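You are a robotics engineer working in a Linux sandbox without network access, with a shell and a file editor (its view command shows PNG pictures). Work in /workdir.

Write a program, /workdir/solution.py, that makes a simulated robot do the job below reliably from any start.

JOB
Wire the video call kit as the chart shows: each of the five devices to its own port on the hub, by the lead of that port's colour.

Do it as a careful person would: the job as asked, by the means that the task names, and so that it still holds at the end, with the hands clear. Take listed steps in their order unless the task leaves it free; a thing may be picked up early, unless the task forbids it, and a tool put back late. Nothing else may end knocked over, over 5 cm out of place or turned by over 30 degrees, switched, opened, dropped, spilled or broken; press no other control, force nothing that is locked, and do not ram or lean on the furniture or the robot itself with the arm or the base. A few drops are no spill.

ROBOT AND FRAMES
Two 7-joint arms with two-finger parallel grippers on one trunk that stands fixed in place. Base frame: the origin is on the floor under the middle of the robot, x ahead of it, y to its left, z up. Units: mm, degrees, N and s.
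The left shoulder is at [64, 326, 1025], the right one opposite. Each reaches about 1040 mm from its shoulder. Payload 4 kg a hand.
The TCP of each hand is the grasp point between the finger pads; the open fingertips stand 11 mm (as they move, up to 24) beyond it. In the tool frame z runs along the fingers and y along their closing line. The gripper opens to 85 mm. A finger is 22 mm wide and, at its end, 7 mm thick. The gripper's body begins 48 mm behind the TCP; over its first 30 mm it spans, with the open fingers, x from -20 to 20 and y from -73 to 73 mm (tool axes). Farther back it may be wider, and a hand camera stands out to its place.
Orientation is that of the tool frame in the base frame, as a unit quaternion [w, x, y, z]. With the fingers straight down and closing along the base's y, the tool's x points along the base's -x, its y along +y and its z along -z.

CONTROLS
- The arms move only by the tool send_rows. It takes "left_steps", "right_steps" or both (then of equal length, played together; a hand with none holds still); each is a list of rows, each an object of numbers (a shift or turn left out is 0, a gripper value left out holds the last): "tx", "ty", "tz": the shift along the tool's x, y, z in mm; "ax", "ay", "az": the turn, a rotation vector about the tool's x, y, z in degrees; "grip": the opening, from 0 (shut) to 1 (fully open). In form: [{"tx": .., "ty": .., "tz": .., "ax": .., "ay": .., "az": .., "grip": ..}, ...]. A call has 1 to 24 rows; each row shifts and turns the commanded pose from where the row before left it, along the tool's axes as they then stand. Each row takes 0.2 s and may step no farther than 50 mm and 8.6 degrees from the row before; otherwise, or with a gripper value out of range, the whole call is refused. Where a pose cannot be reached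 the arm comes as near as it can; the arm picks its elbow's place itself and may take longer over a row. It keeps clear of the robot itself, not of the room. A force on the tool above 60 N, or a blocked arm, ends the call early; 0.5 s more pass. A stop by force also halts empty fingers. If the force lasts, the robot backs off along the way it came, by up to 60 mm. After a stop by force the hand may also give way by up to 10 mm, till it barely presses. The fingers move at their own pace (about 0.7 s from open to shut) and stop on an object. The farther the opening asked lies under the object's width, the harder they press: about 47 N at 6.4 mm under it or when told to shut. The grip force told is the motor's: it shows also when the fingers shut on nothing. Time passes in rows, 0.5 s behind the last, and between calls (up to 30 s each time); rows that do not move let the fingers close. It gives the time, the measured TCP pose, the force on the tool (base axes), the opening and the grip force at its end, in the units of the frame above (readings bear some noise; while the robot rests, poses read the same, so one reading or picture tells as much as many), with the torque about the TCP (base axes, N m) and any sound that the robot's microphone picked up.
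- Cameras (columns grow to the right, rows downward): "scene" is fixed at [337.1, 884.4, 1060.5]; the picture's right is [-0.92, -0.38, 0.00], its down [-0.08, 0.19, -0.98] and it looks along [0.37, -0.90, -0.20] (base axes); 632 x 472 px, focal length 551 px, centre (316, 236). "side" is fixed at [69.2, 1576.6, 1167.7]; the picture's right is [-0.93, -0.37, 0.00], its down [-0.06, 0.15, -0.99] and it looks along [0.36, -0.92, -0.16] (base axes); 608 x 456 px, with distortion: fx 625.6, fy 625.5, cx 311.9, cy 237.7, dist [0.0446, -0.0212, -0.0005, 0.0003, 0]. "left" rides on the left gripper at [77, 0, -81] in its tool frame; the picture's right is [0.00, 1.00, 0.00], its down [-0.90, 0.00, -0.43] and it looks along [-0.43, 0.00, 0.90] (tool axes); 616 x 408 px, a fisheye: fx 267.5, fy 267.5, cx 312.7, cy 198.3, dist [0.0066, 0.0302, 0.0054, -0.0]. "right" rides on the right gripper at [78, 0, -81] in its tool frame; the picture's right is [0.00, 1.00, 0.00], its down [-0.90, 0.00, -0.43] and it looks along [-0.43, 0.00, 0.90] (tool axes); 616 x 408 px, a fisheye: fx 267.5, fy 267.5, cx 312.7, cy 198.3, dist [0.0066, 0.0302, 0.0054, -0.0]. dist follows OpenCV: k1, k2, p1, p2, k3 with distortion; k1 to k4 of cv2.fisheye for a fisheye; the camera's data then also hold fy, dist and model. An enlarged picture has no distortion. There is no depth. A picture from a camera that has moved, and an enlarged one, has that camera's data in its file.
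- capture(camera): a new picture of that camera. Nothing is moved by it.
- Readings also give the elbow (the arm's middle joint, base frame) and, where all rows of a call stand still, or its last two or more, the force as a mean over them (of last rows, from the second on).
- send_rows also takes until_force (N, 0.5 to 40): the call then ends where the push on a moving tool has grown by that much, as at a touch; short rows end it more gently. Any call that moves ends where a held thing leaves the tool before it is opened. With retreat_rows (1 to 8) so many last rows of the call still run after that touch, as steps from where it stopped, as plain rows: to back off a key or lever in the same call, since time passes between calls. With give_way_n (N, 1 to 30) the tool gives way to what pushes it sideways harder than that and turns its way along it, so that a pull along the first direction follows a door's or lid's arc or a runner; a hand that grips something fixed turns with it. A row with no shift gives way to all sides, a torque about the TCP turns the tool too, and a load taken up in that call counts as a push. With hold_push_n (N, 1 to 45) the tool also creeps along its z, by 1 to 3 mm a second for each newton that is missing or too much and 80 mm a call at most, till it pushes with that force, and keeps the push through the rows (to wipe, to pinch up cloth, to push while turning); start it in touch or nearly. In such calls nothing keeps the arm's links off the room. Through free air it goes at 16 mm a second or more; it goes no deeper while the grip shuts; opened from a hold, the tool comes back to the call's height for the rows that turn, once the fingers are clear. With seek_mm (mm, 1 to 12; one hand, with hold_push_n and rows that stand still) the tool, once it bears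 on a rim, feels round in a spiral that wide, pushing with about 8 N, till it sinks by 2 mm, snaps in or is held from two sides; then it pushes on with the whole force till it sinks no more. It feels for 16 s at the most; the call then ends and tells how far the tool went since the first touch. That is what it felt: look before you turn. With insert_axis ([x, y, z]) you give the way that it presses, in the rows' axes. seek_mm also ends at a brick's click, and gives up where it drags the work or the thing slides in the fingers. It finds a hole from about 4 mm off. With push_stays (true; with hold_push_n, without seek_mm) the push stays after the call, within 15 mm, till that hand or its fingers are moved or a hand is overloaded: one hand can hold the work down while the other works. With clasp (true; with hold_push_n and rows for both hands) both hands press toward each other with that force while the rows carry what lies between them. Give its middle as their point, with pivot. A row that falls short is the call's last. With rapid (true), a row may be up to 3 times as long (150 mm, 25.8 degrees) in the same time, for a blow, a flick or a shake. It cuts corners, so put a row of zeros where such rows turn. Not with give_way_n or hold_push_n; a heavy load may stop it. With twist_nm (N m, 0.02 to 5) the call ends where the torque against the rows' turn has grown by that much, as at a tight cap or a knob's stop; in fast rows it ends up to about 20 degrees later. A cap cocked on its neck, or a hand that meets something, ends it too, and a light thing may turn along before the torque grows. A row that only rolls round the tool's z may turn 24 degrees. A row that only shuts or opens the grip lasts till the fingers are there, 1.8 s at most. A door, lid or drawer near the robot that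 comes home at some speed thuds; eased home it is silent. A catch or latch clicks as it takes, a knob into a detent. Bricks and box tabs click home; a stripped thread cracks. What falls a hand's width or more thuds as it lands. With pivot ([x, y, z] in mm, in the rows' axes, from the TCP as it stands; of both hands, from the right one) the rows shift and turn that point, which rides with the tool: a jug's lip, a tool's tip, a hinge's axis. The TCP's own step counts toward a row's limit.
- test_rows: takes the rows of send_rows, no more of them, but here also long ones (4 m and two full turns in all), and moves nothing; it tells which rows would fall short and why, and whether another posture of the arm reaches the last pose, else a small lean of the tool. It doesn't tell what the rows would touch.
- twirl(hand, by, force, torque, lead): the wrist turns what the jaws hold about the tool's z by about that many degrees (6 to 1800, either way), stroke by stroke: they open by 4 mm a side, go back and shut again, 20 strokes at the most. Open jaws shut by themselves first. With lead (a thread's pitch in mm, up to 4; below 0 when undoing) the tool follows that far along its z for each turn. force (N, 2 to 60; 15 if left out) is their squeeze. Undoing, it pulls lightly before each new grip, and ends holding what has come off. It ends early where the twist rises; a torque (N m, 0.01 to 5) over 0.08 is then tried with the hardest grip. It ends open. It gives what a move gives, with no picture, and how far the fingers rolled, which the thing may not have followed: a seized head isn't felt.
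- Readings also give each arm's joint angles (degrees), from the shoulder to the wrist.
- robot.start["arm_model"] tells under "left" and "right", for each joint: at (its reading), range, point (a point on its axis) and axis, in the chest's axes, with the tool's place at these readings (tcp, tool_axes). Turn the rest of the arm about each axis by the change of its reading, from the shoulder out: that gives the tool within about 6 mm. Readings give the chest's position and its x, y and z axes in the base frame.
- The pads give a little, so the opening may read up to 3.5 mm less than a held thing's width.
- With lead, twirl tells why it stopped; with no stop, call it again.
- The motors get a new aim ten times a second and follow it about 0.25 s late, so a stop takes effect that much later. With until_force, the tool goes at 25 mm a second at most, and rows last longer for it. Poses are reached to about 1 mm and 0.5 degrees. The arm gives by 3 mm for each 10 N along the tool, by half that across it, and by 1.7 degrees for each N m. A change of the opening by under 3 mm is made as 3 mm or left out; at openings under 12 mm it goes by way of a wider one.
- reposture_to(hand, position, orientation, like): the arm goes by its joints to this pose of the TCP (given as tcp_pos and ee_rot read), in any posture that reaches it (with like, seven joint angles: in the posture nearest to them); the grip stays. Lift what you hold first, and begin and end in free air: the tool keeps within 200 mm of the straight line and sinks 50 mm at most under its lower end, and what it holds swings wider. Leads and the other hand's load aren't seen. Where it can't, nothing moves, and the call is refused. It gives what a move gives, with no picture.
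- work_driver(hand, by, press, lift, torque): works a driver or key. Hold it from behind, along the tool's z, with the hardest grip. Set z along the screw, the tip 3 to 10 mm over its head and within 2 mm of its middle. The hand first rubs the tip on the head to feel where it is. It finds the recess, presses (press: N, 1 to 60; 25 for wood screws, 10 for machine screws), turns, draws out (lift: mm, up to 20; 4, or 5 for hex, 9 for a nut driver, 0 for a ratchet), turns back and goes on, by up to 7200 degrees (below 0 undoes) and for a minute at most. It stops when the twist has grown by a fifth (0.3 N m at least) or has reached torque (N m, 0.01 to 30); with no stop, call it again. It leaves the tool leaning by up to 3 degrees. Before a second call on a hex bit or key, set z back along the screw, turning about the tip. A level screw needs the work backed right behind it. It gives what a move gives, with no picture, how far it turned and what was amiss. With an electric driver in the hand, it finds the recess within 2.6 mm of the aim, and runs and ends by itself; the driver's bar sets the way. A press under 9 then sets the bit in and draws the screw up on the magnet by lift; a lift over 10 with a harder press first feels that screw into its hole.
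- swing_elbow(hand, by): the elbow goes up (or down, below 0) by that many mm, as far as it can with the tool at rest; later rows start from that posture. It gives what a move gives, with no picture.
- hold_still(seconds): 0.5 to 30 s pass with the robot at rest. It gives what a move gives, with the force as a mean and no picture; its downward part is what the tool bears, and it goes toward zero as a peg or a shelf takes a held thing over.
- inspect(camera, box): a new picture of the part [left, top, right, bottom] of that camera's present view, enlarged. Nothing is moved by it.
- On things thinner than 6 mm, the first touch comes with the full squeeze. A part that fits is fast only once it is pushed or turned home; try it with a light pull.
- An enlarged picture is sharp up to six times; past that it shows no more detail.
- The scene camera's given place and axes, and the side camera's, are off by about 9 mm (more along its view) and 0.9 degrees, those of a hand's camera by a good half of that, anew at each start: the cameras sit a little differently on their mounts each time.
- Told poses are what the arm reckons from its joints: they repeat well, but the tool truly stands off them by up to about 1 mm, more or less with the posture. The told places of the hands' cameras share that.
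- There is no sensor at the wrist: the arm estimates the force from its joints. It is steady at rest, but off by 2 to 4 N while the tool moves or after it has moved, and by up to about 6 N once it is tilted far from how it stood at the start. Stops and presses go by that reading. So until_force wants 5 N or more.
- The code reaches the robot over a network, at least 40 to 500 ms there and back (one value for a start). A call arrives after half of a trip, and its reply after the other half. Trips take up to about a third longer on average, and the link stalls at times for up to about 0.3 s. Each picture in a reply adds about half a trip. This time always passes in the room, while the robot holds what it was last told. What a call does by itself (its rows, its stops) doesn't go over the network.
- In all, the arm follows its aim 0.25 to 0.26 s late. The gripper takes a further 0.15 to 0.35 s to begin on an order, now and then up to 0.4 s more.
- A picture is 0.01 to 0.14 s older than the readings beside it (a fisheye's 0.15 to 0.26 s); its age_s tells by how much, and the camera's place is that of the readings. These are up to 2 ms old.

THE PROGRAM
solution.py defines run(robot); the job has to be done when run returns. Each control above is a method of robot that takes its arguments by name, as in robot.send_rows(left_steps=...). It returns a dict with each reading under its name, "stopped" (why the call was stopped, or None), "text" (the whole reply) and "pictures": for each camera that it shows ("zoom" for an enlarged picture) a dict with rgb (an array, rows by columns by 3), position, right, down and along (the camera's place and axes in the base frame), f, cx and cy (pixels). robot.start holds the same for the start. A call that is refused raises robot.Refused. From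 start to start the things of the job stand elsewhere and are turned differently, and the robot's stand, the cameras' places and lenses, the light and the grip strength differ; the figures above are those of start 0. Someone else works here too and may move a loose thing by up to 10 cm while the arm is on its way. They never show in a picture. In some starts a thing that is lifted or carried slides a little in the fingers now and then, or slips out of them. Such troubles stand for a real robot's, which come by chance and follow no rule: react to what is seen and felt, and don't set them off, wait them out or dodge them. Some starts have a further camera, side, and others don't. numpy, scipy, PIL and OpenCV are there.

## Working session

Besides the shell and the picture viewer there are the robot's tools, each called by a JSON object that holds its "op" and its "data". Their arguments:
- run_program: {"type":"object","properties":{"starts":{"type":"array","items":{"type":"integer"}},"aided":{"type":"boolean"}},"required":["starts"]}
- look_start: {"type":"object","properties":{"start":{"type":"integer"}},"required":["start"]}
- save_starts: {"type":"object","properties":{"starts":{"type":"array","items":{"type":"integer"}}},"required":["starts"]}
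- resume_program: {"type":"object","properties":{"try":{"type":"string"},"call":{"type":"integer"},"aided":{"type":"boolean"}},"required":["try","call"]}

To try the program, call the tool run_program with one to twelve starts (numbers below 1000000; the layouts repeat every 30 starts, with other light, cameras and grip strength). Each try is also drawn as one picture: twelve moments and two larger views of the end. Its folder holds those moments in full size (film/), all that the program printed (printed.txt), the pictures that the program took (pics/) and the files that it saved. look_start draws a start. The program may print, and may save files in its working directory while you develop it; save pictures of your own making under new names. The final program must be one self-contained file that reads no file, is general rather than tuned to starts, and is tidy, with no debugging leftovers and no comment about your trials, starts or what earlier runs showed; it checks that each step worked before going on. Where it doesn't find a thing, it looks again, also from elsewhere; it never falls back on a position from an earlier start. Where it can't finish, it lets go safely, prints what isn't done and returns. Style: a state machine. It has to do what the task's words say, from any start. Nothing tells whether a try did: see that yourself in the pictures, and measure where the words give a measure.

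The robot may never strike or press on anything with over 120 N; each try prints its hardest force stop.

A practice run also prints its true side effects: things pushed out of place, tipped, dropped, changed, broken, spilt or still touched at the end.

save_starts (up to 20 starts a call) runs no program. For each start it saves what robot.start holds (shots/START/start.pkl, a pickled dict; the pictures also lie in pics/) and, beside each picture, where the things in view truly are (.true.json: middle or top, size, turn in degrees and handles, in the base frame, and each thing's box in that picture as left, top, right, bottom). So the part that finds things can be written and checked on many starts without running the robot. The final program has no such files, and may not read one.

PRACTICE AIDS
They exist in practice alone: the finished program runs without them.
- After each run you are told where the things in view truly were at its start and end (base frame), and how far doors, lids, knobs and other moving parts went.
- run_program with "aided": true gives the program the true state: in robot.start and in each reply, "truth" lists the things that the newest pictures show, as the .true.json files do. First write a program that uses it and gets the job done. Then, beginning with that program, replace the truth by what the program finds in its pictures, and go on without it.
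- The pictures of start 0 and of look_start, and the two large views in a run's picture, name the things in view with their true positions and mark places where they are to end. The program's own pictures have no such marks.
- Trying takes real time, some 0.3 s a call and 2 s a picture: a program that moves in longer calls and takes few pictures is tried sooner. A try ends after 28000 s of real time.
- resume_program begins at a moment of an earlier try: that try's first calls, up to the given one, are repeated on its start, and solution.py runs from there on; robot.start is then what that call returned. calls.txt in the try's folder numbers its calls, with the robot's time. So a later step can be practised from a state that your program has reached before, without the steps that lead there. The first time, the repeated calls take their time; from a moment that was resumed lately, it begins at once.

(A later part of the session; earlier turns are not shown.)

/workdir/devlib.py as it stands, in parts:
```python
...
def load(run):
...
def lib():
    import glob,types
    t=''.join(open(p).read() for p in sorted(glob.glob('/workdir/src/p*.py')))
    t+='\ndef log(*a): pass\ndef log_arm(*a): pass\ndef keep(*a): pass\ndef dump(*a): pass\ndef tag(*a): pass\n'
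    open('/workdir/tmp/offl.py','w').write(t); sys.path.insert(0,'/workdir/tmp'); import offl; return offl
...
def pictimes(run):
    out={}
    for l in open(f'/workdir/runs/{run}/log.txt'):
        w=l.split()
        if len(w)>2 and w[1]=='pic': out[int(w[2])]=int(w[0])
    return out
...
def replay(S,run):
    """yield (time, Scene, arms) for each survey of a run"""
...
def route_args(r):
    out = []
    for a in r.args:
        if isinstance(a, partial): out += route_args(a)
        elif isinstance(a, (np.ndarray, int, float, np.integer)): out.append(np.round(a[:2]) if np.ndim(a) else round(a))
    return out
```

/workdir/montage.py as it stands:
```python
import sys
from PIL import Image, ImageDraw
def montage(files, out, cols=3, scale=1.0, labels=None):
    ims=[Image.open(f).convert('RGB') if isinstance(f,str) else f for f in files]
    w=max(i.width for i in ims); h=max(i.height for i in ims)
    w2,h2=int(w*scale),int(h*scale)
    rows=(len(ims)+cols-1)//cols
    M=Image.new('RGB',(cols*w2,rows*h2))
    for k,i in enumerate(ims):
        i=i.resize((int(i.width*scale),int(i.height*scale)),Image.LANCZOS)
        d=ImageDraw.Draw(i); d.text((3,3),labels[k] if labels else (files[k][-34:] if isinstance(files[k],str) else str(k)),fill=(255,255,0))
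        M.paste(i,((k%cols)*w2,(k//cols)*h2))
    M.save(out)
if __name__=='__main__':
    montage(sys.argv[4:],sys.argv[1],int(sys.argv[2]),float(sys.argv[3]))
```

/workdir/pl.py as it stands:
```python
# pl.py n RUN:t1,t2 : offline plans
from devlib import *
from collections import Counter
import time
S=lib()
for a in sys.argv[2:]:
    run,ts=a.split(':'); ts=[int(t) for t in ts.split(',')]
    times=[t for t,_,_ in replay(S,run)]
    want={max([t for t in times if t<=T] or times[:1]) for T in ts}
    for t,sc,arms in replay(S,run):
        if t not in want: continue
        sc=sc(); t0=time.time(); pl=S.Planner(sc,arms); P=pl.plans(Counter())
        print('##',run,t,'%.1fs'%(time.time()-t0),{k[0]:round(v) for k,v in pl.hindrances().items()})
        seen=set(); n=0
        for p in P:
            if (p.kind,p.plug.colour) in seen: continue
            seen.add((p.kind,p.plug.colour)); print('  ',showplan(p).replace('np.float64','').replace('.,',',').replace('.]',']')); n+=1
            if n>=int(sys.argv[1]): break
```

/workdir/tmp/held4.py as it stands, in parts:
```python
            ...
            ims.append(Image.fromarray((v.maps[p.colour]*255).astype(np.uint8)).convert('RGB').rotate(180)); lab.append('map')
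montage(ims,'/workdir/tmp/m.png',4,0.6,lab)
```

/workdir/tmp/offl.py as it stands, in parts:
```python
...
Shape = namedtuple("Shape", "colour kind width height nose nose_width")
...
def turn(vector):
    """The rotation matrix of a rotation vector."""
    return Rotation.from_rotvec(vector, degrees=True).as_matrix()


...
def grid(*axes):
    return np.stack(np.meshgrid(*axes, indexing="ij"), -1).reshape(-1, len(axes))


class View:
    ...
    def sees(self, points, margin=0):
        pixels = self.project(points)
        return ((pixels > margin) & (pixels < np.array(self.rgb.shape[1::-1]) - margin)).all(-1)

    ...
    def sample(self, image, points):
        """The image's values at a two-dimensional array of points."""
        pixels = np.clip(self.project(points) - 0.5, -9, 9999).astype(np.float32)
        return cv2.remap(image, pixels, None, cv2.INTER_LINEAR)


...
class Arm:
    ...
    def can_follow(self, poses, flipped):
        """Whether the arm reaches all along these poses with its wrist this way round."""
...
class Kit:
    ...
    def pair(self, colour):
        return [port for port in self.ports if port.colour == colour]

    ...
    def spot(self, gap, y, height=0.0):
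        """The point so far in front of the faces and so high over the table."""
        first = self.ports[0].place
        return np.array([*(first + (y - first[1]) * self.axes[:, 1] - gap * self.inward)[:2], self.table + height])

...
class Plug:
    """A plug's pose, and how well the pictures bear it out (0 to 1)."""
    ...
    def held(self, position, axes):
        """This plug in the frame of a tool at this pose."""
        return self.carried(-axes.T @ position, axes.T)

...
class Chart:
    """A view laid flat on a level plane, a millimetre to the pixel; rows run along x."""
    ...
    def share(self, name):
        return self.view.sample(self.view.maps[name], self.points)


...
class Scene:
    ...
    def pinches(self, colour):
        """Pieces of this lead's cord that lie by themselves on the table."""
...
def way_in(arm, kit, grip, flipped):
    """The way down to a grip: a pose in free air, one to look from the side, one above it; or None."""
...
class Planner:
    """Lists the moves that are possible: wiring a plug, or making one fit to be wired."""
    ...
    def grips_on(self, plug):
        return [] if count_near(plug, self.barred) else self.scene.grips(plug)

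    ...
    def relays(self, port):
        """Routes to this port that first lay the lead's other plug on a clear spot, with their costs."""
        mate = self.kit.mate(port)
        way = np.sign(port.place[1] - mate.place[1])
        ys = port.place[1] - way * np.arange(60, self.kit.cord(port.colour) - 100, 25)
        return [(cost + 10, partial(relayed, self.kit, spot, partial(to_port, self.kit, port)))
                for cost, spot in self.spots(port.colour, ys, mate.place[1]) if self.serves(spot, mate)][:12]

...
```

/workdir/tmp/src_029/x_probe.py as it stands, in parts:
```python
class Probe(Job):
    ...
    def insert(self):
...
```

View /workdir/tmp/m1.png

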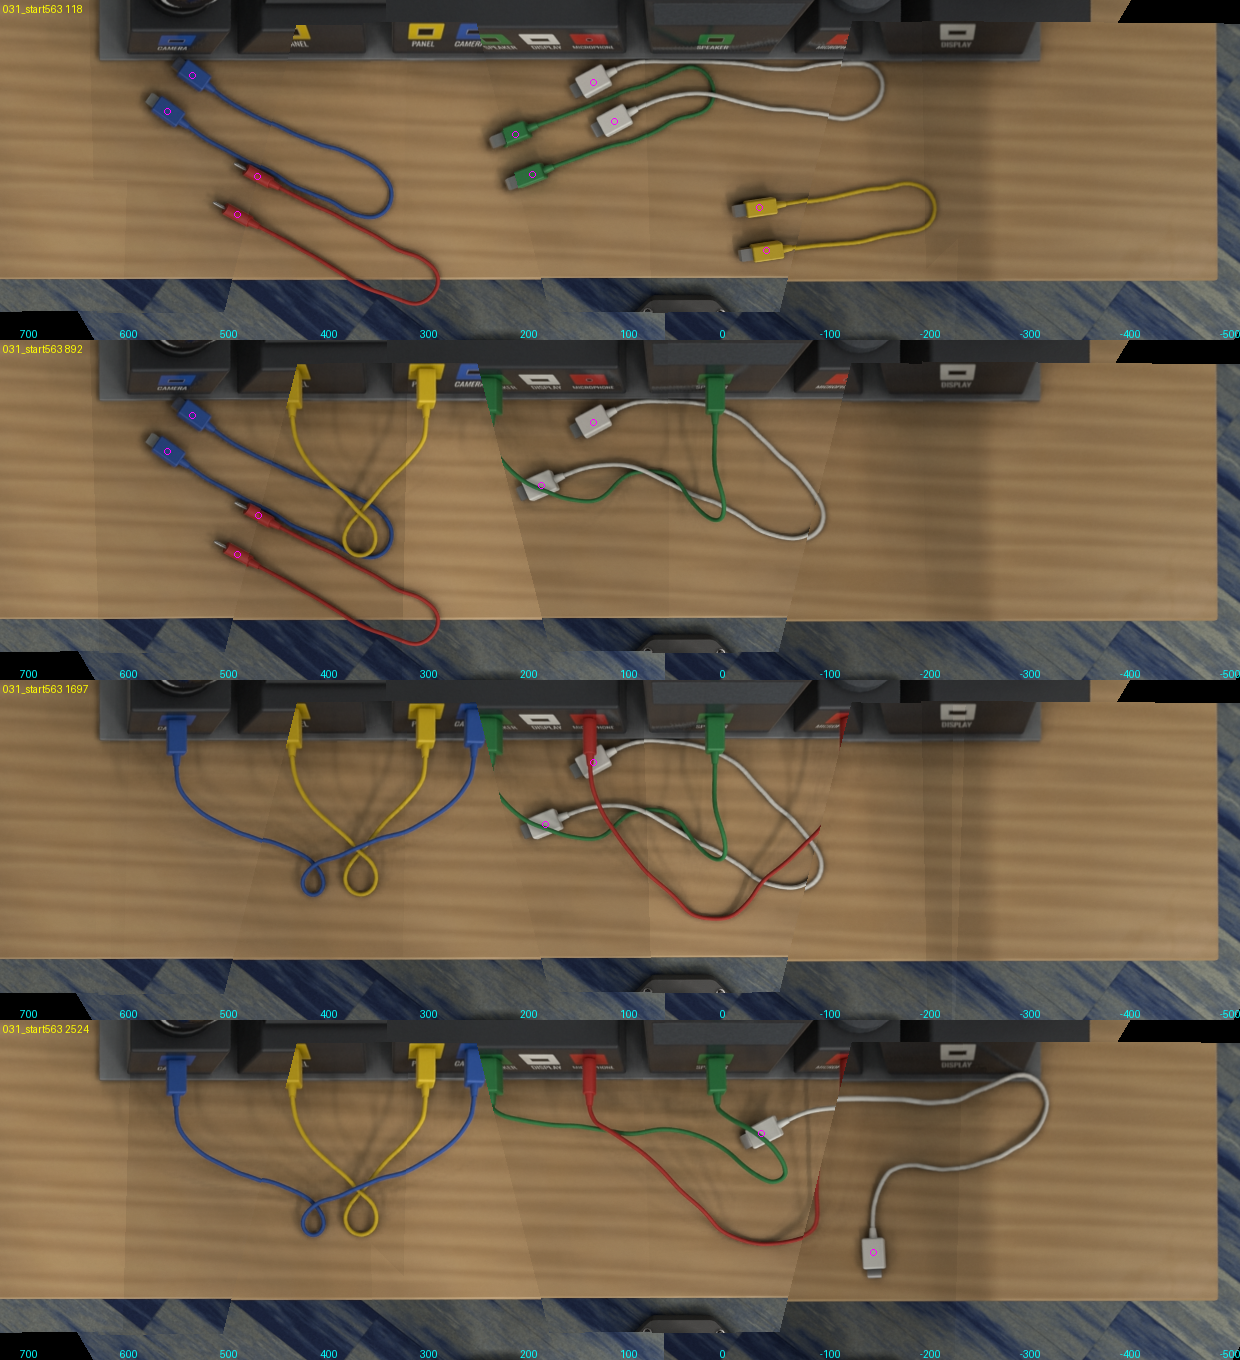

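View /workdir/tmp/m2.png

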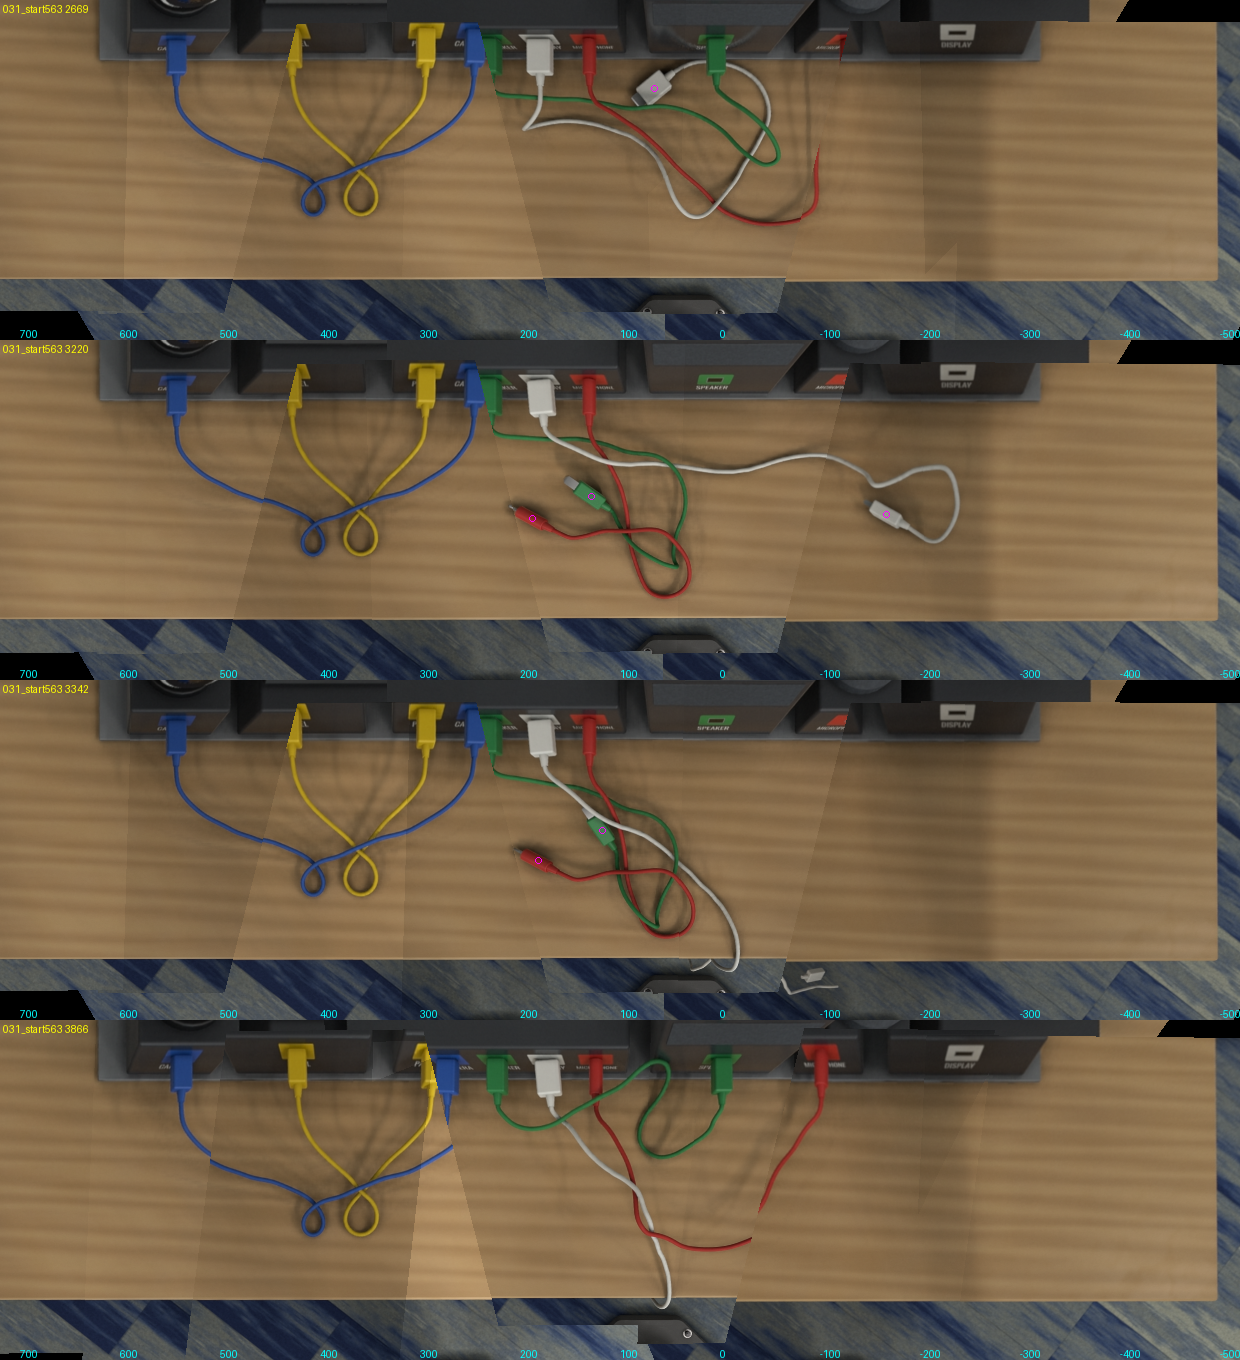

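```bash
cd /workdir; ./lw 031_start563 3240 3335 | cut -c1-200 | head -50; grep -v "  \. \|pic " runs/031_start563/log.txt | awk '$1>=3794' | cut -c1-200 | head -20; ./py pl.py 4 031_start563:3346,3830,3950
```

```text
 3241 . rows 4 r [ 582. -174.3 787.6] F [ 0.1 3.6 -3. ] w 23.6 J [ -20 67 -68 90 -115 -62 0] 
 3245 . rows 12 {6} r [ 583.7 -171.4 765.4] F [-0.5 2.4 -0.6] w 23.6 J [ -20 68 -66 90 -113 -60 -1] stop
 3245 touch True short -0.2
 3247 . rows 1 r [ 583.5 -171.5 766.6] F [ 0.4 3.5 -3. ] w 23.6 J [ -20 68 -66 90 -113 -60 -1] 
 3249 . rows 1 r [ 583.6 -171.8 766.9] F [ 0.6 3.7 -0.5] w 12.1 J [ -19 68 -66 90 -114 -60 -1] 
 3249 width 12.1
 3250 held white [1.9, 0.3, 0.0, 0.0, -0.0, 0.1] tip [1.9 0.3 0. ] score 0.00 w 12.1
 3250 == CARRY
 3257 . rows 7 {16} r [ 577.6 -182.5 854.4] F [ 0.6 3. -3. ] w 12.1 J [ -22 61 -72 88 -122 -67 4] 
 3260 . rows 3 {16} r [ 574.3 -199.4 854.6] F [ 0.4 4.9 -2.1] w 12.1 J [ -20 52 -65 104 -105 -58 -16] 
 3262 . rows 3 {16} r [ 570.7 -216.7 854.2] F [ 0.1 4.8 -2.1] w 12.1 J [-12 47 -57 118 -82 -60 -42] 
 3265 . swing -76 [-20, 60, -77, 119, -78, -80, -39] r [ 570.6 -216.6 853.7] F [ 0. 4.9 -1.6] w 12.1 J [-18 61 -74 118 -77 -78 -39] 
 3268 . rows 3 {16} r [ 567.3 -233. 854.3] F [ 0.4 5.5 -2.4] w 12.1 J [ -8 62 -64 128 -62 -92 -58] 
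 3274 . rows 5 {16} r [ 566.9 -232.6 788.5] F [ 0.2 4.8 -2.5] w 12.1 J [ -5 71 -56 127 -53 -95 -64] 
 3274 == LET_GO
 3279 . rows 15 {6} r [ 567.5 -232.5 765.4] F [ 0.2 4.7 -2.1] w 12.1 J [ -4 74 -54 126 -50 -96 -66] stop
 3281 . rows 1 r [ 567.5 -232.5 765.8] F [ 0.3 4.4 -1.4] w 12.1 J [ -4 74 -54 126 -51 -96 -66] 
 3283 . rows 1 r [ 568. -232.7 767. ] F [ 0. 3. -0.1] w 21.6 J [ -4 74 -54 126 -51 -96 -66] 
 3286 . rows 5 r [ 522.5 -216.2 802.7] F [-1. 3.1 -2.7] w 21.6 J [ 2 69 -57 132 -60 -98 -73] 
 3286 == SURVEY
 3292 . rows 8 r [ 455.6 -192.8 1040. ] F [ 0.1 4.6 -2.5] w 21.6 J [-10 30 -86 125 -99 -88 -46] ['heard: thud']
 3299 . jump r [ 586.6 -219.1 1025.2] F [ 0.2 3.1 -1.6] w 21.6 J [ -21 49 -78 71 -128 -91 -47] 
 3310 . jump r [ 450. -480.6 1040.5] F [ 1.3 3.8 -1.2] w 21.6 J [ -83 42 -101 101 -132 -75 -24] 
 3322 . jump l [ 666.9 52.5 1022.7] F [-1.8 0.4 -0.5] w 22.4 J [ 14 60 -65 28 58 102 140] 
 3330 . jump l [ 596.9 329.5 1023. ] F [ 0.4 -1.5 0.5] w 22.4 J [-34 48 -78 71 50 89 146] 
 3794 SEAT green ([-0.1, -0.44, 0.02], 'score 1.00')
 3794 == SURVEY
 3822 == CHOOSE
 3822 == SURVEY
 3844 == CHOOSE
 3844 == SURVEY
 3869 == CHOOSE
 3870 == FINISH
## 031_start563 3342 0.6s {}
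   wire r red round [580. 182] -> -108 [] grip 0.1 cost -28.8
   wire r green flat [610. 118] -> 10 [] grip 19.3 cost -8.7
   move r green flat [610. 118] -> None [([600, -36]), 30, 0] grip 19.2 cost 16.2
   replug l green flat [690. 210] -> 210 [([580, -50])] grip 0.3 cost 27.1
## 031_start563 3819 0.2s {}
## 031_start563 3866 0.2s {}
```

```bash
cd /workdir; cat > tmp/d1.py <<'EOF'
import sys; sys.path.insert(0,'/workdir')
from devlib import *
from collections import Counter
S=lib()
for t,sc,arms in replay(S,'031_start563'):
    if t not in (3342,3819): continue
    sc=sc(); pl=S.Planner(sc,arms); kit=sc.kit
    for port in kit.ports:
        if port.plug:
            g=pl.grips_on(port.plug); print(t,port.colour,round(port.place[1]),len(g),[round(x.cost,1) for x in g[:5]])
    mate=[p for p in kit.pair('white') if p.plug][0]
    R=pl.relays(mate); print([(round(c),route_args(r)) for c,r in R])
    g=pl.grips_on(mate.plug)
    for arm in arms:
        for fl in (False,True):
            print(arm.name,fl,[bool(S.way_in(arm,kit,x,fl)) for x in g[:5]],[sum(arm.can_follow([(x.position,x.axes),*r(x)],fl) for x in g) for c,r in R])
    print([ (p.position.round(),round(p.yaw)) for p in sc.pinches('white')])
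EOF
./py tmp/d1.py
```

```text
3342 red 122 133 [np.float64(0.1), np.float64(1.1), np.float64(1.1), np.float64(1.4), np.float64(2.0)]
3342 white 166 91 [np.float64(0.1), np.float64(1.4), np.float64(2.0), np.float64(3.1), np.float64(4.2)]
3342 green 210 91 [np.float64(0.3), np.float64(1.6), np.float64(2.2), np.float64(3.3), np.float64(4.4)]
3342 blue 254 111 [np.float64(0.1), np.float64(0.7), np.float64(1.4), np.float64(2.0), np.float64(3.1)]
3342 yellow 298 135 [np.float64(0.1), np.float64(1.4), np.float64(2.0), np.float64(3.1), np.float64(4.1)]
3342 yellow 418 158 [np.float64(0.1), np.float64(1.4), np.float64(2.0), np.float64(3.1), np.float64(4.1)]
3342 blue 550 159 [np.float64(0.1), np.float64(0.7), np.float64(1.4), np.float64(2.0), np.float64(3.1)]
[(10, [array([ 580., -244.])]), (11, [array([ 580., -219.])]), (11, [array([ 600., -244.])]), (11, [array([ 580., -269.])]), (11, [array([ 600., -219.])]), (11, [array([ 580., -194.])]), (11, [array([ 560., -244.])]), (12, [array([ 600., -269.])]), (12, [array([ 560., -219.])]), (12, [array([ 580., -294.])]), (12, [array([ 600., -194.])]), (12, [array([ 580., -169.])])]
left False [True, True, True, True, True] [0, 0, 0, 0, 0, 0, 0, 0, 0, 0, 0, 0]
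left True [True, True, True, True, True] [0, 0, 0, 0, 0, 0, 0, 0, 0, 0, 0, 0]
right False [False, False, False, False, False] [0, 0, 0, 0, 0, 0, 0, 0, 0, 0, 0, 0]
right True [False, False, False, False, False] [0, 0, 0, 0, 0, 0, 0, 0, 0, 0, 0, 0]
[]
3819 red -108 154 [np.float64(4.9), np.float64(5.0), np.float64(5.5), np.float64(6.1), np.float64(6.2)]
3819 green 10 157 [np.float64(0.1), np.float64(1.4), np.float64(2.0), np.float64(3.1), np.float64(4.1)]
3819 red 122 133 [np.float64(10.7), np.float64(14.5), np.float64(15.9), np.float64(17.1), np.float64(19.9)]
3819 white 166 91 [np.float64(0.1), np.float64(1.4), np.float64(2.0), np.float64(3.1), np.float64(4.2)]
3819 green 210 91 [np.float64(0.3), np.float64(1.6), np.float64(2.2), np.float64(3.3), np.float64(4.4)]
3819 blue 254 111 [np.float64(0.1), np.float64(0.7), np.float64(1.4), np.float64(2.0), np.float64(3.1)]
3819 yellow 298 135 [np.float64(0.1), np.float64(1.4), np.float64(2.0), np.float64(3.1), np.float64(4.1)]
3819 yellow 418 158 [np.float64(0.1), np.float64(1.4), np.float64(2.0), np.float64(3.1), np.float64(4.1)]
3819 blue 550 159 [np.float64(0.1), np.float64(0.7), np.float64(1.4), np.float64(2.0), np.float64(3.1)]
[(10, [array([ 580., -244.])]), (11, [array([ 580., -219.])]), (11, [array([ 600., -244.])]), (11, [array([ 580., -269.])]), (11, [array([ 600., -219.])]), (11, [array([ 580., -194.])]), (11, [array([ 560., -244.])]), (12, [array([ 600., -269.])]), (12, [array([ 560., -219.])]), (12, [array([ 580., -294.])]), (12, [array([ 600., -194.])]), (12, [array([ 580., -169.])])]
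left False [True, True, True, True, True] [0, 0, 0, 0, 0, 0, 0, 0, 0, 0, 0, 0]
left True [True, True, True, True, True] [0, 0, 0, 0, 0, 0, 0, 0, 0, 0, 0, 0]
right False [False, False, False, False, False] [0, 0, 0, 0, 0, 0, 0, 0, 0, 0, 0, 0]
right True [False, False, False, False, False] [0, 0, 0, 0, 0, 0, 0, 0, 0, 0, 0, 0]
[]
```

```bash
cd /workdir; grep -v "  \. \|pic \|==" runs/031_start558/log.txt | awk '$1>=1838 && $1<=2560' | cut -c1-150 | grep -v "plan\|plug " | awk '!/PRESS/ || NR%3==0' | head -70
```

```text
 1851 close round [606.3 394.2 745.9] yaw 117.0 pitch 4.0 roll 2.1 [[0.6, 0.62]]
 1851 grip 24 [-1.9  0.  21.3] tilt 15 lean 0 cost 0.1
 1859 touch True short -0.5
 1864 width 11.8
 1865 held red [-1.7, -0.6, 0.0, -0.0, -0.0, 0.3] tip [-1.7 -0.4  0. ] score 0.63 w 11.8
 1865 wide red [-3.6, -1.1, 0.7, 0.1, -8.2, -0.7] tip [-3.9 -1.4  4.8] score 0.79 w 11.8
 2047 held red [-0.3, -0.1, -0.3, 0.1, 0.0, -1.3] tip [-0.3 -0.7 -0.3] score 0.70 w 11.8
 2047 wide red [-1.4, 0.7, -0.8, 0.2, 11.7, 1.0] tip [-2.   1.2 -6.6] score 1.00 w 11.8
 2057 gauge red short 2.2 hole [0.0, 0.04, -0.26] tip [-2.4  0.1  1.2] turn [-0.   2.8  0. ] score 1.00
 2063 ENTER red 0 depth 1.6 off [ 0. -0.] [-0.1 -1.9 -2. ]
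 2068 PRESS red 1 depth 8.5 off [-0.2  0.3] askew [0.2 0.2 0. ] [-8.  -0.5  1.3] 
 2078 PRESS red 4 depth 11.7 off [-0.2 -0.1] askew [-0.3 -0.4 -0.1] [-31.7   7.5   7.3] 
 2092 held red [0.2, 0.3, 0.3, -0.0, -0.0, -0.1] tip [0.2 0.2 0.3] score 1.00 w 11.8
 2092 wide red [0.2, 0.3, 0.3, -0.0, -0.0, -0.1] tip [0.2 0.2 0.3] score 1.00 w 11.8
 2101 gauge red short -0.1 hole [0.0, 0.72, 1.07] tip [0.1 0.  0.6] turn [-0.  -1.7  0. ] score 1.00
 2109 ENTER red 1 depth 8.4 off [-0.6 -1.3] [-0.7 -1.8 -1.9]
 2117 PRESS red 2 depth 11.9 off [-0.6 -1.8] askew [-0.4 -0.8 -0.2] [-23.7   4.8   5. ] 
 2127 PRESS red 5 depth 12.2 off [-0.8 -2.4] askew [ 0.2 -0.7 -0.1] [-36.1  11.   10.7] 
 2138 PRESS red 8 depth 12.2 off [-0.5 -3. ] askew [ 0.2 -0.8  0. ] [-39.5  15.1  14.6] 
 2149 PRESS red 11 depth 12.1 off [-0.6 -3.9] askew [ 0.2 -0.5 -0.1] [-40.9  15.1  17.6] 
 2161 held red [1.7, -0.1, 1.0, -0.2, -0.0, 0.2] tip [1.7 0.  1. ] score 0.92 w 11.5
 2161 wide red [1.7, -0.1, 1.0, -0.2, -0.0, 0.2] tip [1.7 0.  1. ] score 0.92 w 11.5
 2170 gauge red short 2.1 hole [0.0, 0.99, -0.1] tip [-2.1 -0.2  3. ] turn [ 0.  -3.2 -0.2] score 1.00
 2179 ENTER red 2 depth 8.1 off [-0.9  0.5] [-1.6 -2.3 -4.2]
 2181 PRESS red 0 depth 8.5 off [-0.9  0.4] askew [-0.3 -0.6 -0.2] [-11.6   0.6   0.5] 
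 2191 PRESS red 3 depth 11.7 off [-1.  -0.1] askew [-0.1 -0.6 -0.2] [-35.    8.8   6.7] 
 2200 PRESS red 6 depth 11.8 off [-1.2 -0.5] askew [ 0.4 -0.3 -0.2] [-39.4  12.2  10.3] 
 2209 PRESS red 9 depth 12.0 off [-1.  -1.4] askew [-0.1 -0.7 -0.2] [-38.9  10.3  12.2] 
 2218 PRESS red 12 depth 12.0 off [-1.4 -2.2] askew [ 0.1 -0.7 -0.2] [-40.7  11.4  16.6] 
 2230 held red [1.7, -0.1, 0.7, -0.1, -0.0, 0.3] tip [1.7 0.  0.7] score 1.00 w 11.5
 2230 wide red [1.7, -0.1, 0.7, -0.1, -0.0, 0.3] tip [1.7 0.  0.7] score 1.00 w 11.5
 2239 gauge red short 1.8 hole [0.0, -0.53, -0.38] tip [-1.8 -0.1  1.7] turn [-0.  -1.3 -0. ] score 1.00
 2246 ENTER red 3 depth 0.1 off [-0.9 -3.2] [-0.9 -2.3 -1.3]
 2248 PRESS red 0 depth 0.2 off [-1.5 -3.7] askew [-0.2 -0.5  0.1] [-9.2  0.6  0.8] 
 2257 held red [0.9, 0.4, 0.2, 0.0, -0.0, -0.0] tip [0.9 0.3 0.2] score 1.00 w 11.5
 2257 wide red [0.9, 0.4, 0.2, 0.0, -0.0, -0.0] tip [0.9 0.3 0.2] score 1.00 w 11.5
 2266 gauge red short 0.6 hole [0.0, 0.77, -0.03] tip [-0.6  0.   0.4] turn [0. 0. 0.] score 1.00
 2275 ENTER red 4 depth 8.2 off [-0.5  0.5] [ 0.3 -3.9 -0.1]
 2277 PRESS red 0 depth 8.5 off [-0.4  0.5] askew [-0.2 -0.6 -0.1] [-9.8 -1.5  3.8] 
 2286 PRESS red 3 depth 12.1 off [-0.8  0. ] askew [-0.3 -0.5 -0.1] [-33.1   6.8   9.5] 
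 2295 PRESS red 6 depth 12.1 off [-0.6 -0.7] askew [ 0.3 -0.6 -0.2] [-41.6   9.4  13.3] 
 2304 PRESS red 9 depth 12.1 off [-0.5 -1.4] askew [ 0.4 -0.6 -0.2] [-42.6   8.6  15.3] 
 2314 PRESS red 12 depth 12.0 off [-0.6 -2.2] askew [ 0.5 -0.3 -0.3] [-42.9   7.4  19.2] 
 2328 held red [2.8, -0.6, 0.6, 0.1, -0.0, -0.4] tip [ 2.8 -0.8  0.6] score 1.00 w 11.5
 2328 wide red [2.8, -0.6, 0.6, 0.1, -0.0, -0.4] tip [ 2.8 -0.8  0.6] score 1.00 w 11.5
 2340 gauge red short 2.8 hole [0.0, 0.09, 0.6] tip [-2.8  0.   1.7] turn [0.  0.7 0. ] score 1.00
 2351 ENTER red 5 depth 8.0 off [-0.4 -0.7] [-3.5  0.1 -0.5]
 2353 PRESS red 0 depth 8.4 off [-0.5 -0.8] askew [-0.2 -0.7 -0.2] [-10.9   0.6   2.7] 
 2363 PRESS red 3 depth 12.1 off [-0.7 -0.4] askew [-0.2 -0.6 -0. ] [-31.5   6.5  10. ] 
 2374 PRESS red 6 depth 12.0 off [-0.8 -1.1] askew [-0.1 -0.3  0.1] [-43.4   7.7  14.1] 
 2383 PRESS red 9 depth 12.2 off [-0.7 -1.8] askew [ 0.2 -0.5 -0.2] [-45.4   7.   14.5] 
 2393 PRESS red 12 depth 12.2 off [-0.6 -2.2] askew [ 0.  -0.6 -0.3] [-47.2   4.6  17.1] 
 2402 lay [array([560., 115.]), 90, 0]
 2466 close round [ 540.5 -128.7  745.7] yaw -105.9 pitch 0.1 roll 0.5 [[1.0, 0.97]]
 2466 grip 24 [-1.9  0.  21.3] tilt 15 lean 0 cost 4.9
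 2471 touch True short -0.6
 2473 width 11.8
 2474 held red [0.1, -0.4, 0.0, 0.1, -0.0, 0.2] tip [ 0.1 -0.3  0. ] score 1.00 w 11.8
 2474 wide red [0.1, -0.4, 0.0, 0.1, -0.0, 0.2] tip [ 0.1 -0.3  0. ] score 1.00 w 11.8
 2511 held red [1.3, 0.4, 0.2, -0.0, -0.0, -0.4] tip [1.3 0.2 0.2] score 1.00 w 11.8
 2511 wide red [1.3, 0.4, 0.2, -0.0, -0.0, -0.4] tip [1.3 0.2 0.2] score 1.00 w 11.8
 2520 gauge red short 0.8 hole [0.0, 0.09, -0.21] tip [-0.8  0.   0.2] turn [ 0.   1.1 -0. ] score 1.00
 2528 ENTER red 0 depth 4.7 off [0.  0.3] [-0.9 -1.5 -1.7]
 2535 PRESS red 2 depth 10.2 off [-0.1 -0.8] askew [-0.2 -0.7  0. ] [-16.9   2.8   2.2] 
 2544 SEAT red ([0.78, 0.13, 0.03], 'score 1.00')
```

```bash
cd /workdir; cat > tmp/d2.py <<'EOF'
import sys,glob,os; sys.path.insert(0,'/workdir')
from devlib import *
S=lib(); out=[]
for run in sorted(os.path.basename(r) for r in glob.glob('/workdir/runs/03[01]_*')+glob.glob('/workdir/runs/029_*')):
    T=pictimes(run); last=None
    with open(f'/workdir/runs/{run}/data.pkl','rb') as f:
        while True:
            try: k,d=pickle.load(f)
            except EOFError: break
            if k=='pic': last=d
            if k=='gauged':
                h=S.Plug(S.Shape(*d['shape']),d['position'],d['axes']).held(*last['pose'])
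                out.append((((S.grid([-11,11],[0],[S.TIP])-h.position)@h.axes[:,0]).max(),run,T[last['n']],h.colour))
out.sort(reverse=True); print(len(out),np.percentile([o[0] for o in out],[5,50,95]))
for o in out[:16]: print('%.1f'%o[0],*o[1:])
EOF
./py tmp/d2.py
```

```text
387 [ 4.6  9.2 10.9]
17.2 031_start558 2047 red
17.1 031_start558 2230 red
17.1 031_start558 2161 red
17.0 031_start558 2328 red
16.9 031_start558 2092 red
16.9 031_start558 2257 red
11.9 029_start517 2219 yellow
11.8 029_start513 1374 yellow
11.8 029_start517 2389 blue
11.5 030_start551 2237 green
11.4 031_start562 606 yellow
11.4 031_start555 1895 yellow
11.3 029_start517 2508 yellow
11.2 031_start560 1458 green
11.1 031_start557 1091 blue
11.1 030_start551 2136 green
```

```bash
cd /workdir; cat > tmp/d3.py <<'EOF'
import sys,glob,os,time; sys.path.insert(0,'/workdir')
from devlib import *
from collections import Counter
from itertools import permutations
S=lib()
def stroke(yaw,length):
    g=S.grid(*[np.arange(length)-length//2]*2,[0])@S.turn(yaw*S.Z)
    return ((np.abs(g[:,1])<0.6)&(np.abs(g[:,0])<length/2)).reshape(length,length).astype(np.uint8)
def over(sc):
    kit=sc.kit; low,high=kit.spot(260,kit.ports[0].place[1]-200)[:2],kit.spot(0,kit.ports[-1].place[1]+260)[:2]
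    out=Counter()
    for v in sc.views:
        ch=S.Chart(v,low,high,kit.table+4)
        M={c:(ch.share(c)>0.5).astype(np.uint8) for c in S.COLOURS}
        for c in S.COLOURS:
            f=np.zeros_like(M[c])
            for yaw in range(0,180,10):
                f|=cv2.morphologyEx(cv2.morphologyEx(M[c],cv2.MORPH_OPEN,stroke(yaw,15)),cv2.MORPH_CLOSE,stroke(yaw,41))
            for u in S.COLOURS:
                if u!=c: out[u,c]=max(out[u,c],int((f&M[u]&(1-M[c])).sum()))
    return out
ims=[]
for run in sorted(os.path.basename(r) for r in glob.glob('/workdir/runs/03[01]_*')):
    for t,sc,arms in replay(S,run):
        sc=sc(); t0=time.time(); o=over(sc)
        print(run,int(run.split('start')[1])%30,'%.1fs'%(time.time()-t0),{u[0]+'>'+c[0]:n for (u,c),n in o.items() if n>1})
        break
EOF
./py tmp/d3.py
```

```text
030_start540 0 1.5s {'b>r': 5, 'w>b': 750, 'w>y': 22, 'b>w': 947, 'y>w': 6}
030_start542 2 1.6s {'w>b': 608, 'b>w': 1150}
030_start543 3 1.4s {'w>b': 770, 'w>y': 85, 'b>w': 647, 'y>w': 23}
030_start544 4 1.5s {'w>r': 7, 'r>b': 56, 'w>b': 993, 'w>y': 173, 'r>w': 65, 'g>w': 3, 'b>w': 542, 'y>w': 6}
030_start546 6 1.4s {'g>b': 135, 'w>b': 194, 'w>y': 62, 'g>w': 162, 'b>w': 983, 'y>w': 14}
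030_start547 7 1.3s {'b>r': 8, 'w>g': 28, 'r>b': 34, 'w>b': 956, 'w>y': 154, 'b>w': 766}
030_start548 8 1.0s {'w>r': 74, 'w>b': 304, 'r>w': 6, 'b>w': 956}
030_start550 10 1.3s {'b>r': 21, 'w>r': 2, 'w>g': 27, 'w>b': 1118, 'g>w': 10, 'b>w': 530}
030_start551 11 1.5s {'b>g': 5, 'w>b': 1242, 'b>w': 674}
030_start552 12 1.5s {'w>r': 67, 'w>b': 1017, 'b>w': 972}
030_start553 13 1.2s {'w>r': 86, 'w>b': 701, 'b>w': 1007, 'y>w': 63}
030_start554 14 1.4s {'b>r': 10, 'w>r': 2, 'w>g': 11, 'r>b': 54, 'w>b': 1113, 'b>w': 808}
031_start555 15 1.5s {'b>r': 5, 'b>g': 96, 'w>g': 73, 'g>b': 393, 'y>b': 80, 'w>b': 645, 'b>y': 21, 'w>y': 116, 'g>w': 179, 'b>w': 715, 'y>w': 280}
031_start556 16 1.5s {'b>r': 8, 'w>r': 5, 'w>g': 24, 'w>b': 1170, 'b>w': 874}
031_start557 17 1.3s {'w>b': 782, 'w>y': 8, 'b>w': 1409, 'y>w': 57}
031_start558 18 1.3s {'w>r': 9, 'b>g': 72, 'w>g': 97, 'g>b': 282, 'w>b': 536, 'g>w': 236, 'b>w': 1086}
031_start559 19 1.4s {'b>r': 34, 'w>r': 39, 'r>b': 179, 'w>b': 1160, 'r>w': 403, 'b>w': 1139}
031_start560 20 1.4s {'b>r': 5, 'w>r': 20, 'r>b': 173, 'w>b': 525, 'w>y': 10, 'b>w': 1018, 'y>w': 30}
031_start562 22 1.4s {'w>r': 46, 'w>b': 687, 'b>w': 675}
031_start563 23 1.3s {'b>r': 25, 'w>r': 78, 'w>g': 134, 'w>b': 851, 'r>w': 292, 'g>w': 154, 'b>w': 906, 'y>w': 4}
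031_start564 24 1.4s {'w>b': 943, 'b>w': 1073}
031_start565 25 1.4s {'b>r': 40, 'w>r': 39, 'w>b': 715, 'b>w': 898}
031_start566 26 1.6s {'b>r': 66, 'w>r': 117, 'b>g': 48, 'w>g': 48, 'r>b': 170, 'g>b': 202, 'w>b': 854, 'r>w': 307, 'g>w': 90, 'b>w': 697}
031_start567 27 1.5s {'w>r': 74, 'w>g': 3, 'w>b': 1362, 'b>w': 1145}
```

```bash
cd /workdir; sed -i 's/kit.spot(260,/kit.spot(205,/; s/kit.spot(0,kit.ports\[-1\]/kit.spot(22,kit.ports[-1]/; s/cv2.MORPH_OPEN,stroke(yaw,15))/cv2.MORPH_OPEN,stroke(yaw,15),borderValue=0)/' tmp/d3.py; ./py tmp/d3.py; cat > tmp/d4.py <<'EOF'
import sys,glob,os; sys.path.insert(0,'/workdir')
from devlib import *
S=lib(); ims=[];lab=[]
for run in sys.argv[1:]:
    for t,sc,arms in replay(S,run):
        sc=sc(); y0=sc.kit.ports[4].place[1]
        xs=np.arange(715,440,-1.6); ys=np.arange(y0+560,y0-520,-1.6)
        P=S.grid(xs,ys,[744]).reshape(len(xs),len(ys),3)
        best=np.full(P.shape[:2],1e9); im=np.zeros(P.shape,np.uint8)
        for v in sc.views:
            d=np.linalg.norm(P-v.position,axis=2)+1e9*~v.sees(P,2)
            m=d<best; im[m]=v.sample(v.rgb,P)[m]; best=np.minimum(best,d)
        ims.append(Image.fromarray(im)); lab.append(run); break
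montage(ims,'/workdir/tmp/m.png',2,1,lab)
EOF
./py tmp/d4.py 030_start540 030_start544 030_start547 030_start550 030_start552 030_start554 031_start555 031_start556 031_start559 031_start565 031_start566 031_start567
```

```text
030_start540 0 1.0s {'b>r': 5, 'w>b': 70, 'w>y': 22, 'b>w': 33, 'y>w': 6}
030_start542 2 1.1s {'w>b': 99}
030_start543 3 1.1s {'w>r': 15, 'w>b': 40, 'w>y': 85, 'y>w': 23}
030_start544 4 0.9s {'w>b': 75, 'w>y': 173, 'g>w': 3, 'b>w': 15, 'y>w': 6}
030_start546 6 1.0s {'w>r': 6, 'w>b': 43, 'w>y': 62, 'g>w': 22, 'y>w': 14}
030_start547 7 1.2s {'b>r': 8, 'w>g': 51, 'r>b': 223, 'w>b': 107, 'w>y': 154, 'g>w': 4, 'b>w': 59}
030_start548 8 1.1s {'w>b': 33, 'w>y': 50}
030_start550 10 1.0s {'b>r': 21, 'w>r': 2, 'w>g': 27, 'w>b': 51, 'w>y': 16, 'g>w': 10}
030_start551 11 0.9s {'b>g': 5, 'w>b': 340, 'w>y': 33, 'b>w': 29, 'y>w': 12}
030_start552 12 1.1s {'w>b': 86, 'b>w': 14}
030_start553 13 1.1s {'w>b': 87, 'b>w': 18, 'y>w': 63}
030_start554 14 1.1s {'b>r': 10, 'w>r': 25, 'w>g': 11, 'r>b': 54, 'w>b': 298, 'w>y': 4, 'b>w': 31, 'y>w': 6}
031_start555 15 1.1s {'b>r': 5, 'w>r': 16, 'w>b': 32}
031_start556 16 1.0s {'b>r': 8, 'w>r': 5, 'w>g': 24, 'w>b': 97, 'b>w': 45}
031_start557 17 1.1s {'w>b': 73, 'w>y': 18, 'b>w': 15, 'y>w': 57}
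031_start558 18 1.2s {'w>r': 9, 'w>b': 85, 'b>w': 5}
031_start559 19 1.0s {'w>b': 71, 'b>w': 13}
031_start560 20 1.1s {'b>r': 5, 'w>r': 20, 'r>b': 173, 'w>b': 46, 'w>y': 10, 'y>w': 30}
031_start562 22 0.9s {'w>r': 37, 'w>g': 11, 'w>b': 62}
031_start563 23 1.0s {'w>b': 56, 'w>y': 72, 'g>w': 149, 'b>w': 9, 'y>w': 3}
031_start564 24 1.1s {'w>b': 146, 'w>y': 24, 'b>w': 68}
031_start565 25 1.1s {'b>r': 40, 'w>r': 23, 'w>b': 53, 'b>w': 7}
031_start566 26 1.1s {'r>g': 57, 'w>b': 127, 'b>w': 84}
031_start567 27 1.0s {'w>r': 2, 'w>g': 3, 'r>b': 2, 'w>b': 134, 'w>y': 42, 'b>w': 72}
```

View /workdir/tmp/m.png

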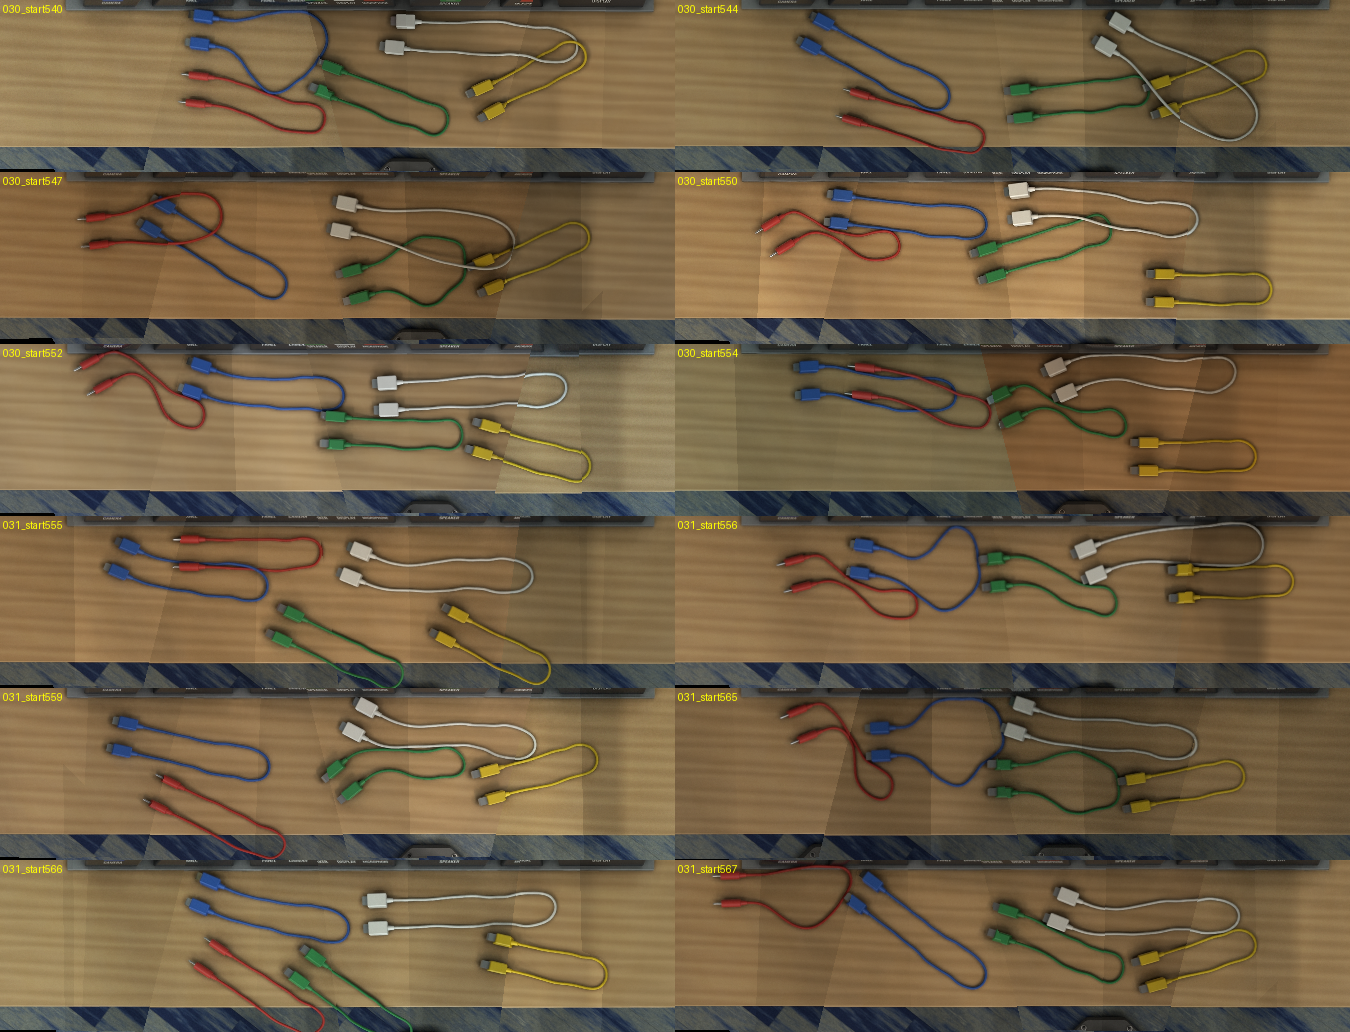

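```bash
cd /workdir; ./py mv.py $(cd runs; ls -d 02[3-9]* 03*) 2>/dev/null | grep -A1 "move . [a-z]* on side" | grep -v "^--" | cut -c1-150 | head -70; for a in "540 623 700" "544 2439 2520" "551 1834 1930" ; do set -- $a; ./lw 030_start$1 $2 $3 | grep -B3 -A3 SHORT | cut -c1-330; done
```

```text
  269 move l yellow on side [576 315] [560 390] 60 -52] c(z7 p1 side) w14.9 SHORT | 
  355 pull l yellow cord [563 342] [560 367] [-0 1] 40] cord750.1 w2.4 | 
  1305 move r white on side [586 -249] [579 -249] 90 -52] c(z8 p1 side) w12.2 | 
  1352 pull r white cord [624 -265] [579 -264] [0 1] 43] cord777.8 w1.9 | 
  1420 move r white on side [544 -295] [579 -245] 30 52] c(z12 p1 side) w12.2 | 
  1494 move r white on side [570 -234] [579 -259] 30 -52] c(z13 p-2 side) w12.2 | 
  1534 move r white on side [567 -233] [579 -258] 30 52] c(z9 p1 side) w12.2 | 
  1573 pull r white cord [556 -178] [579 -278] [-0 -1] 50] cordNone | 
  1604 move r white on side [564 -227] [579 -252] 30 -52] c(z11 p0 side) w12.2 | 1665w 
  1852 move r white on side [568 -138] [579 -338] -30 -52] c(z15 p1 side) w12.2 | 
  1924 r white [568 -139] -> -336 c(z14 p0 side) | 
  1936 move r white on side [569 -142] [579 -341] -60 52] c(z14 p0 side) w12.2 SHORT SHORT | 2062w 
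##### 023_start394 157b 321b 439g 545g 650r 
  1240 move l yellow on side [561 212] [560 262] -30 -52] c(z10 p-2 side) w14.0 | 
  1319 move l yellow on side [565 337] [560 237] -90 52] g13.0 c(z15 p-8 side) w14.0 SHORT | 
  1405 pull l yellow cord [569 281] [560 256] [0 -1] 44] cord748.1 w2.4 | 
  1565 move l yellow on side [577 200] [560 225] -30 -52] c(z10 p0 side) w14.0 | 
  1640 move l yellow on side [541 247] [580 197] -90 52] c(z7 p1 side) w14.0 SHORT SHORT POP SHORT UNWIRED UNWIRED | 
  1788 replug l blue [685 206] -> 203 w16.8 POP e1/9@13 SEAT | 1943y 
  290 move l green on side [538 60] [560 135] 90 -52] c(z8 p-1 side) w14.0 | 
  387 pull l green cord [571 79] [560 79] [0 1] 41] cord746.3 w1.6 | 467g 581w 
  2461 move l white on side [558 -118] [580 -118] 90 -52] SHORT | 
  2468 pull r white cord [552 -64] [580 -114] [-0 -1] 56] cordNone | 
  2540 move l white on side [559 -120] [580 -170] 90 -52] SHORT | 
  2547 pull l white cord [522 -26] [560 -75] [-0 -1] 93] cord742.9 w2.8 | 
 689 . rows 5 l [544.8 442.6 808.3] F [ 0.8 -2. -2.9] w 20.4 J [-49 68 -64 138 140 78 -20] 
 689 == SURVEY
 691 . rows 8 l [501.9 425.7 851.8] F [-1.2 -3.1 -2. ] w 20.4 J [-51 76 -86 145 127 97 -12] 
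 691 SHORT ['left: row 3 (row 3: joint 4 at its end ; short by 26.0 mm and 0.0 degrees)']
 692 . rows 8 l [ 532.5 432.4 1036.7] F [-0.6 -3.4 -3.5] w 20.4 J [-58 55 -98 145 128 92 -16] 
 699 . jump l [ 663.6 507. 1024.4] F [ 0.2 -0.5 -0.6] w 20.4 J [-37 62 -88 44 69 103 170] 
 2507 . rows 6 l [543.1 190.7 807.8] F [ 0.4 -2.4 0.7] w 23.7 J [-32 76 -70 138 -32 -71 -29] 
 2507 == SURVEY
 2508 . rows 8 l [507. 204.5 842.4] F [ 1.4 -1.6 0.2] w 23.7 J [-35 81 -85 145 -42 -82 -20] 
 2508 SHORT ['left: row 2 (row 2: joint 4 at its end ; short by 8.0 mm and 0.0 degrees)']
 2510 . rows 8 l [ 540.4 194.9 1036.9] F [ 0.7 -0.7 -0.2] w 23.7 J [-42 61 -98 145 -39 -76 -27] 
 2516 . jump l [ 658.9 560.7 1030.9] F [-2.8 -1.6 -3.8] w 23.7 J [ -31 49 -30 39 21 91 -168] 
```

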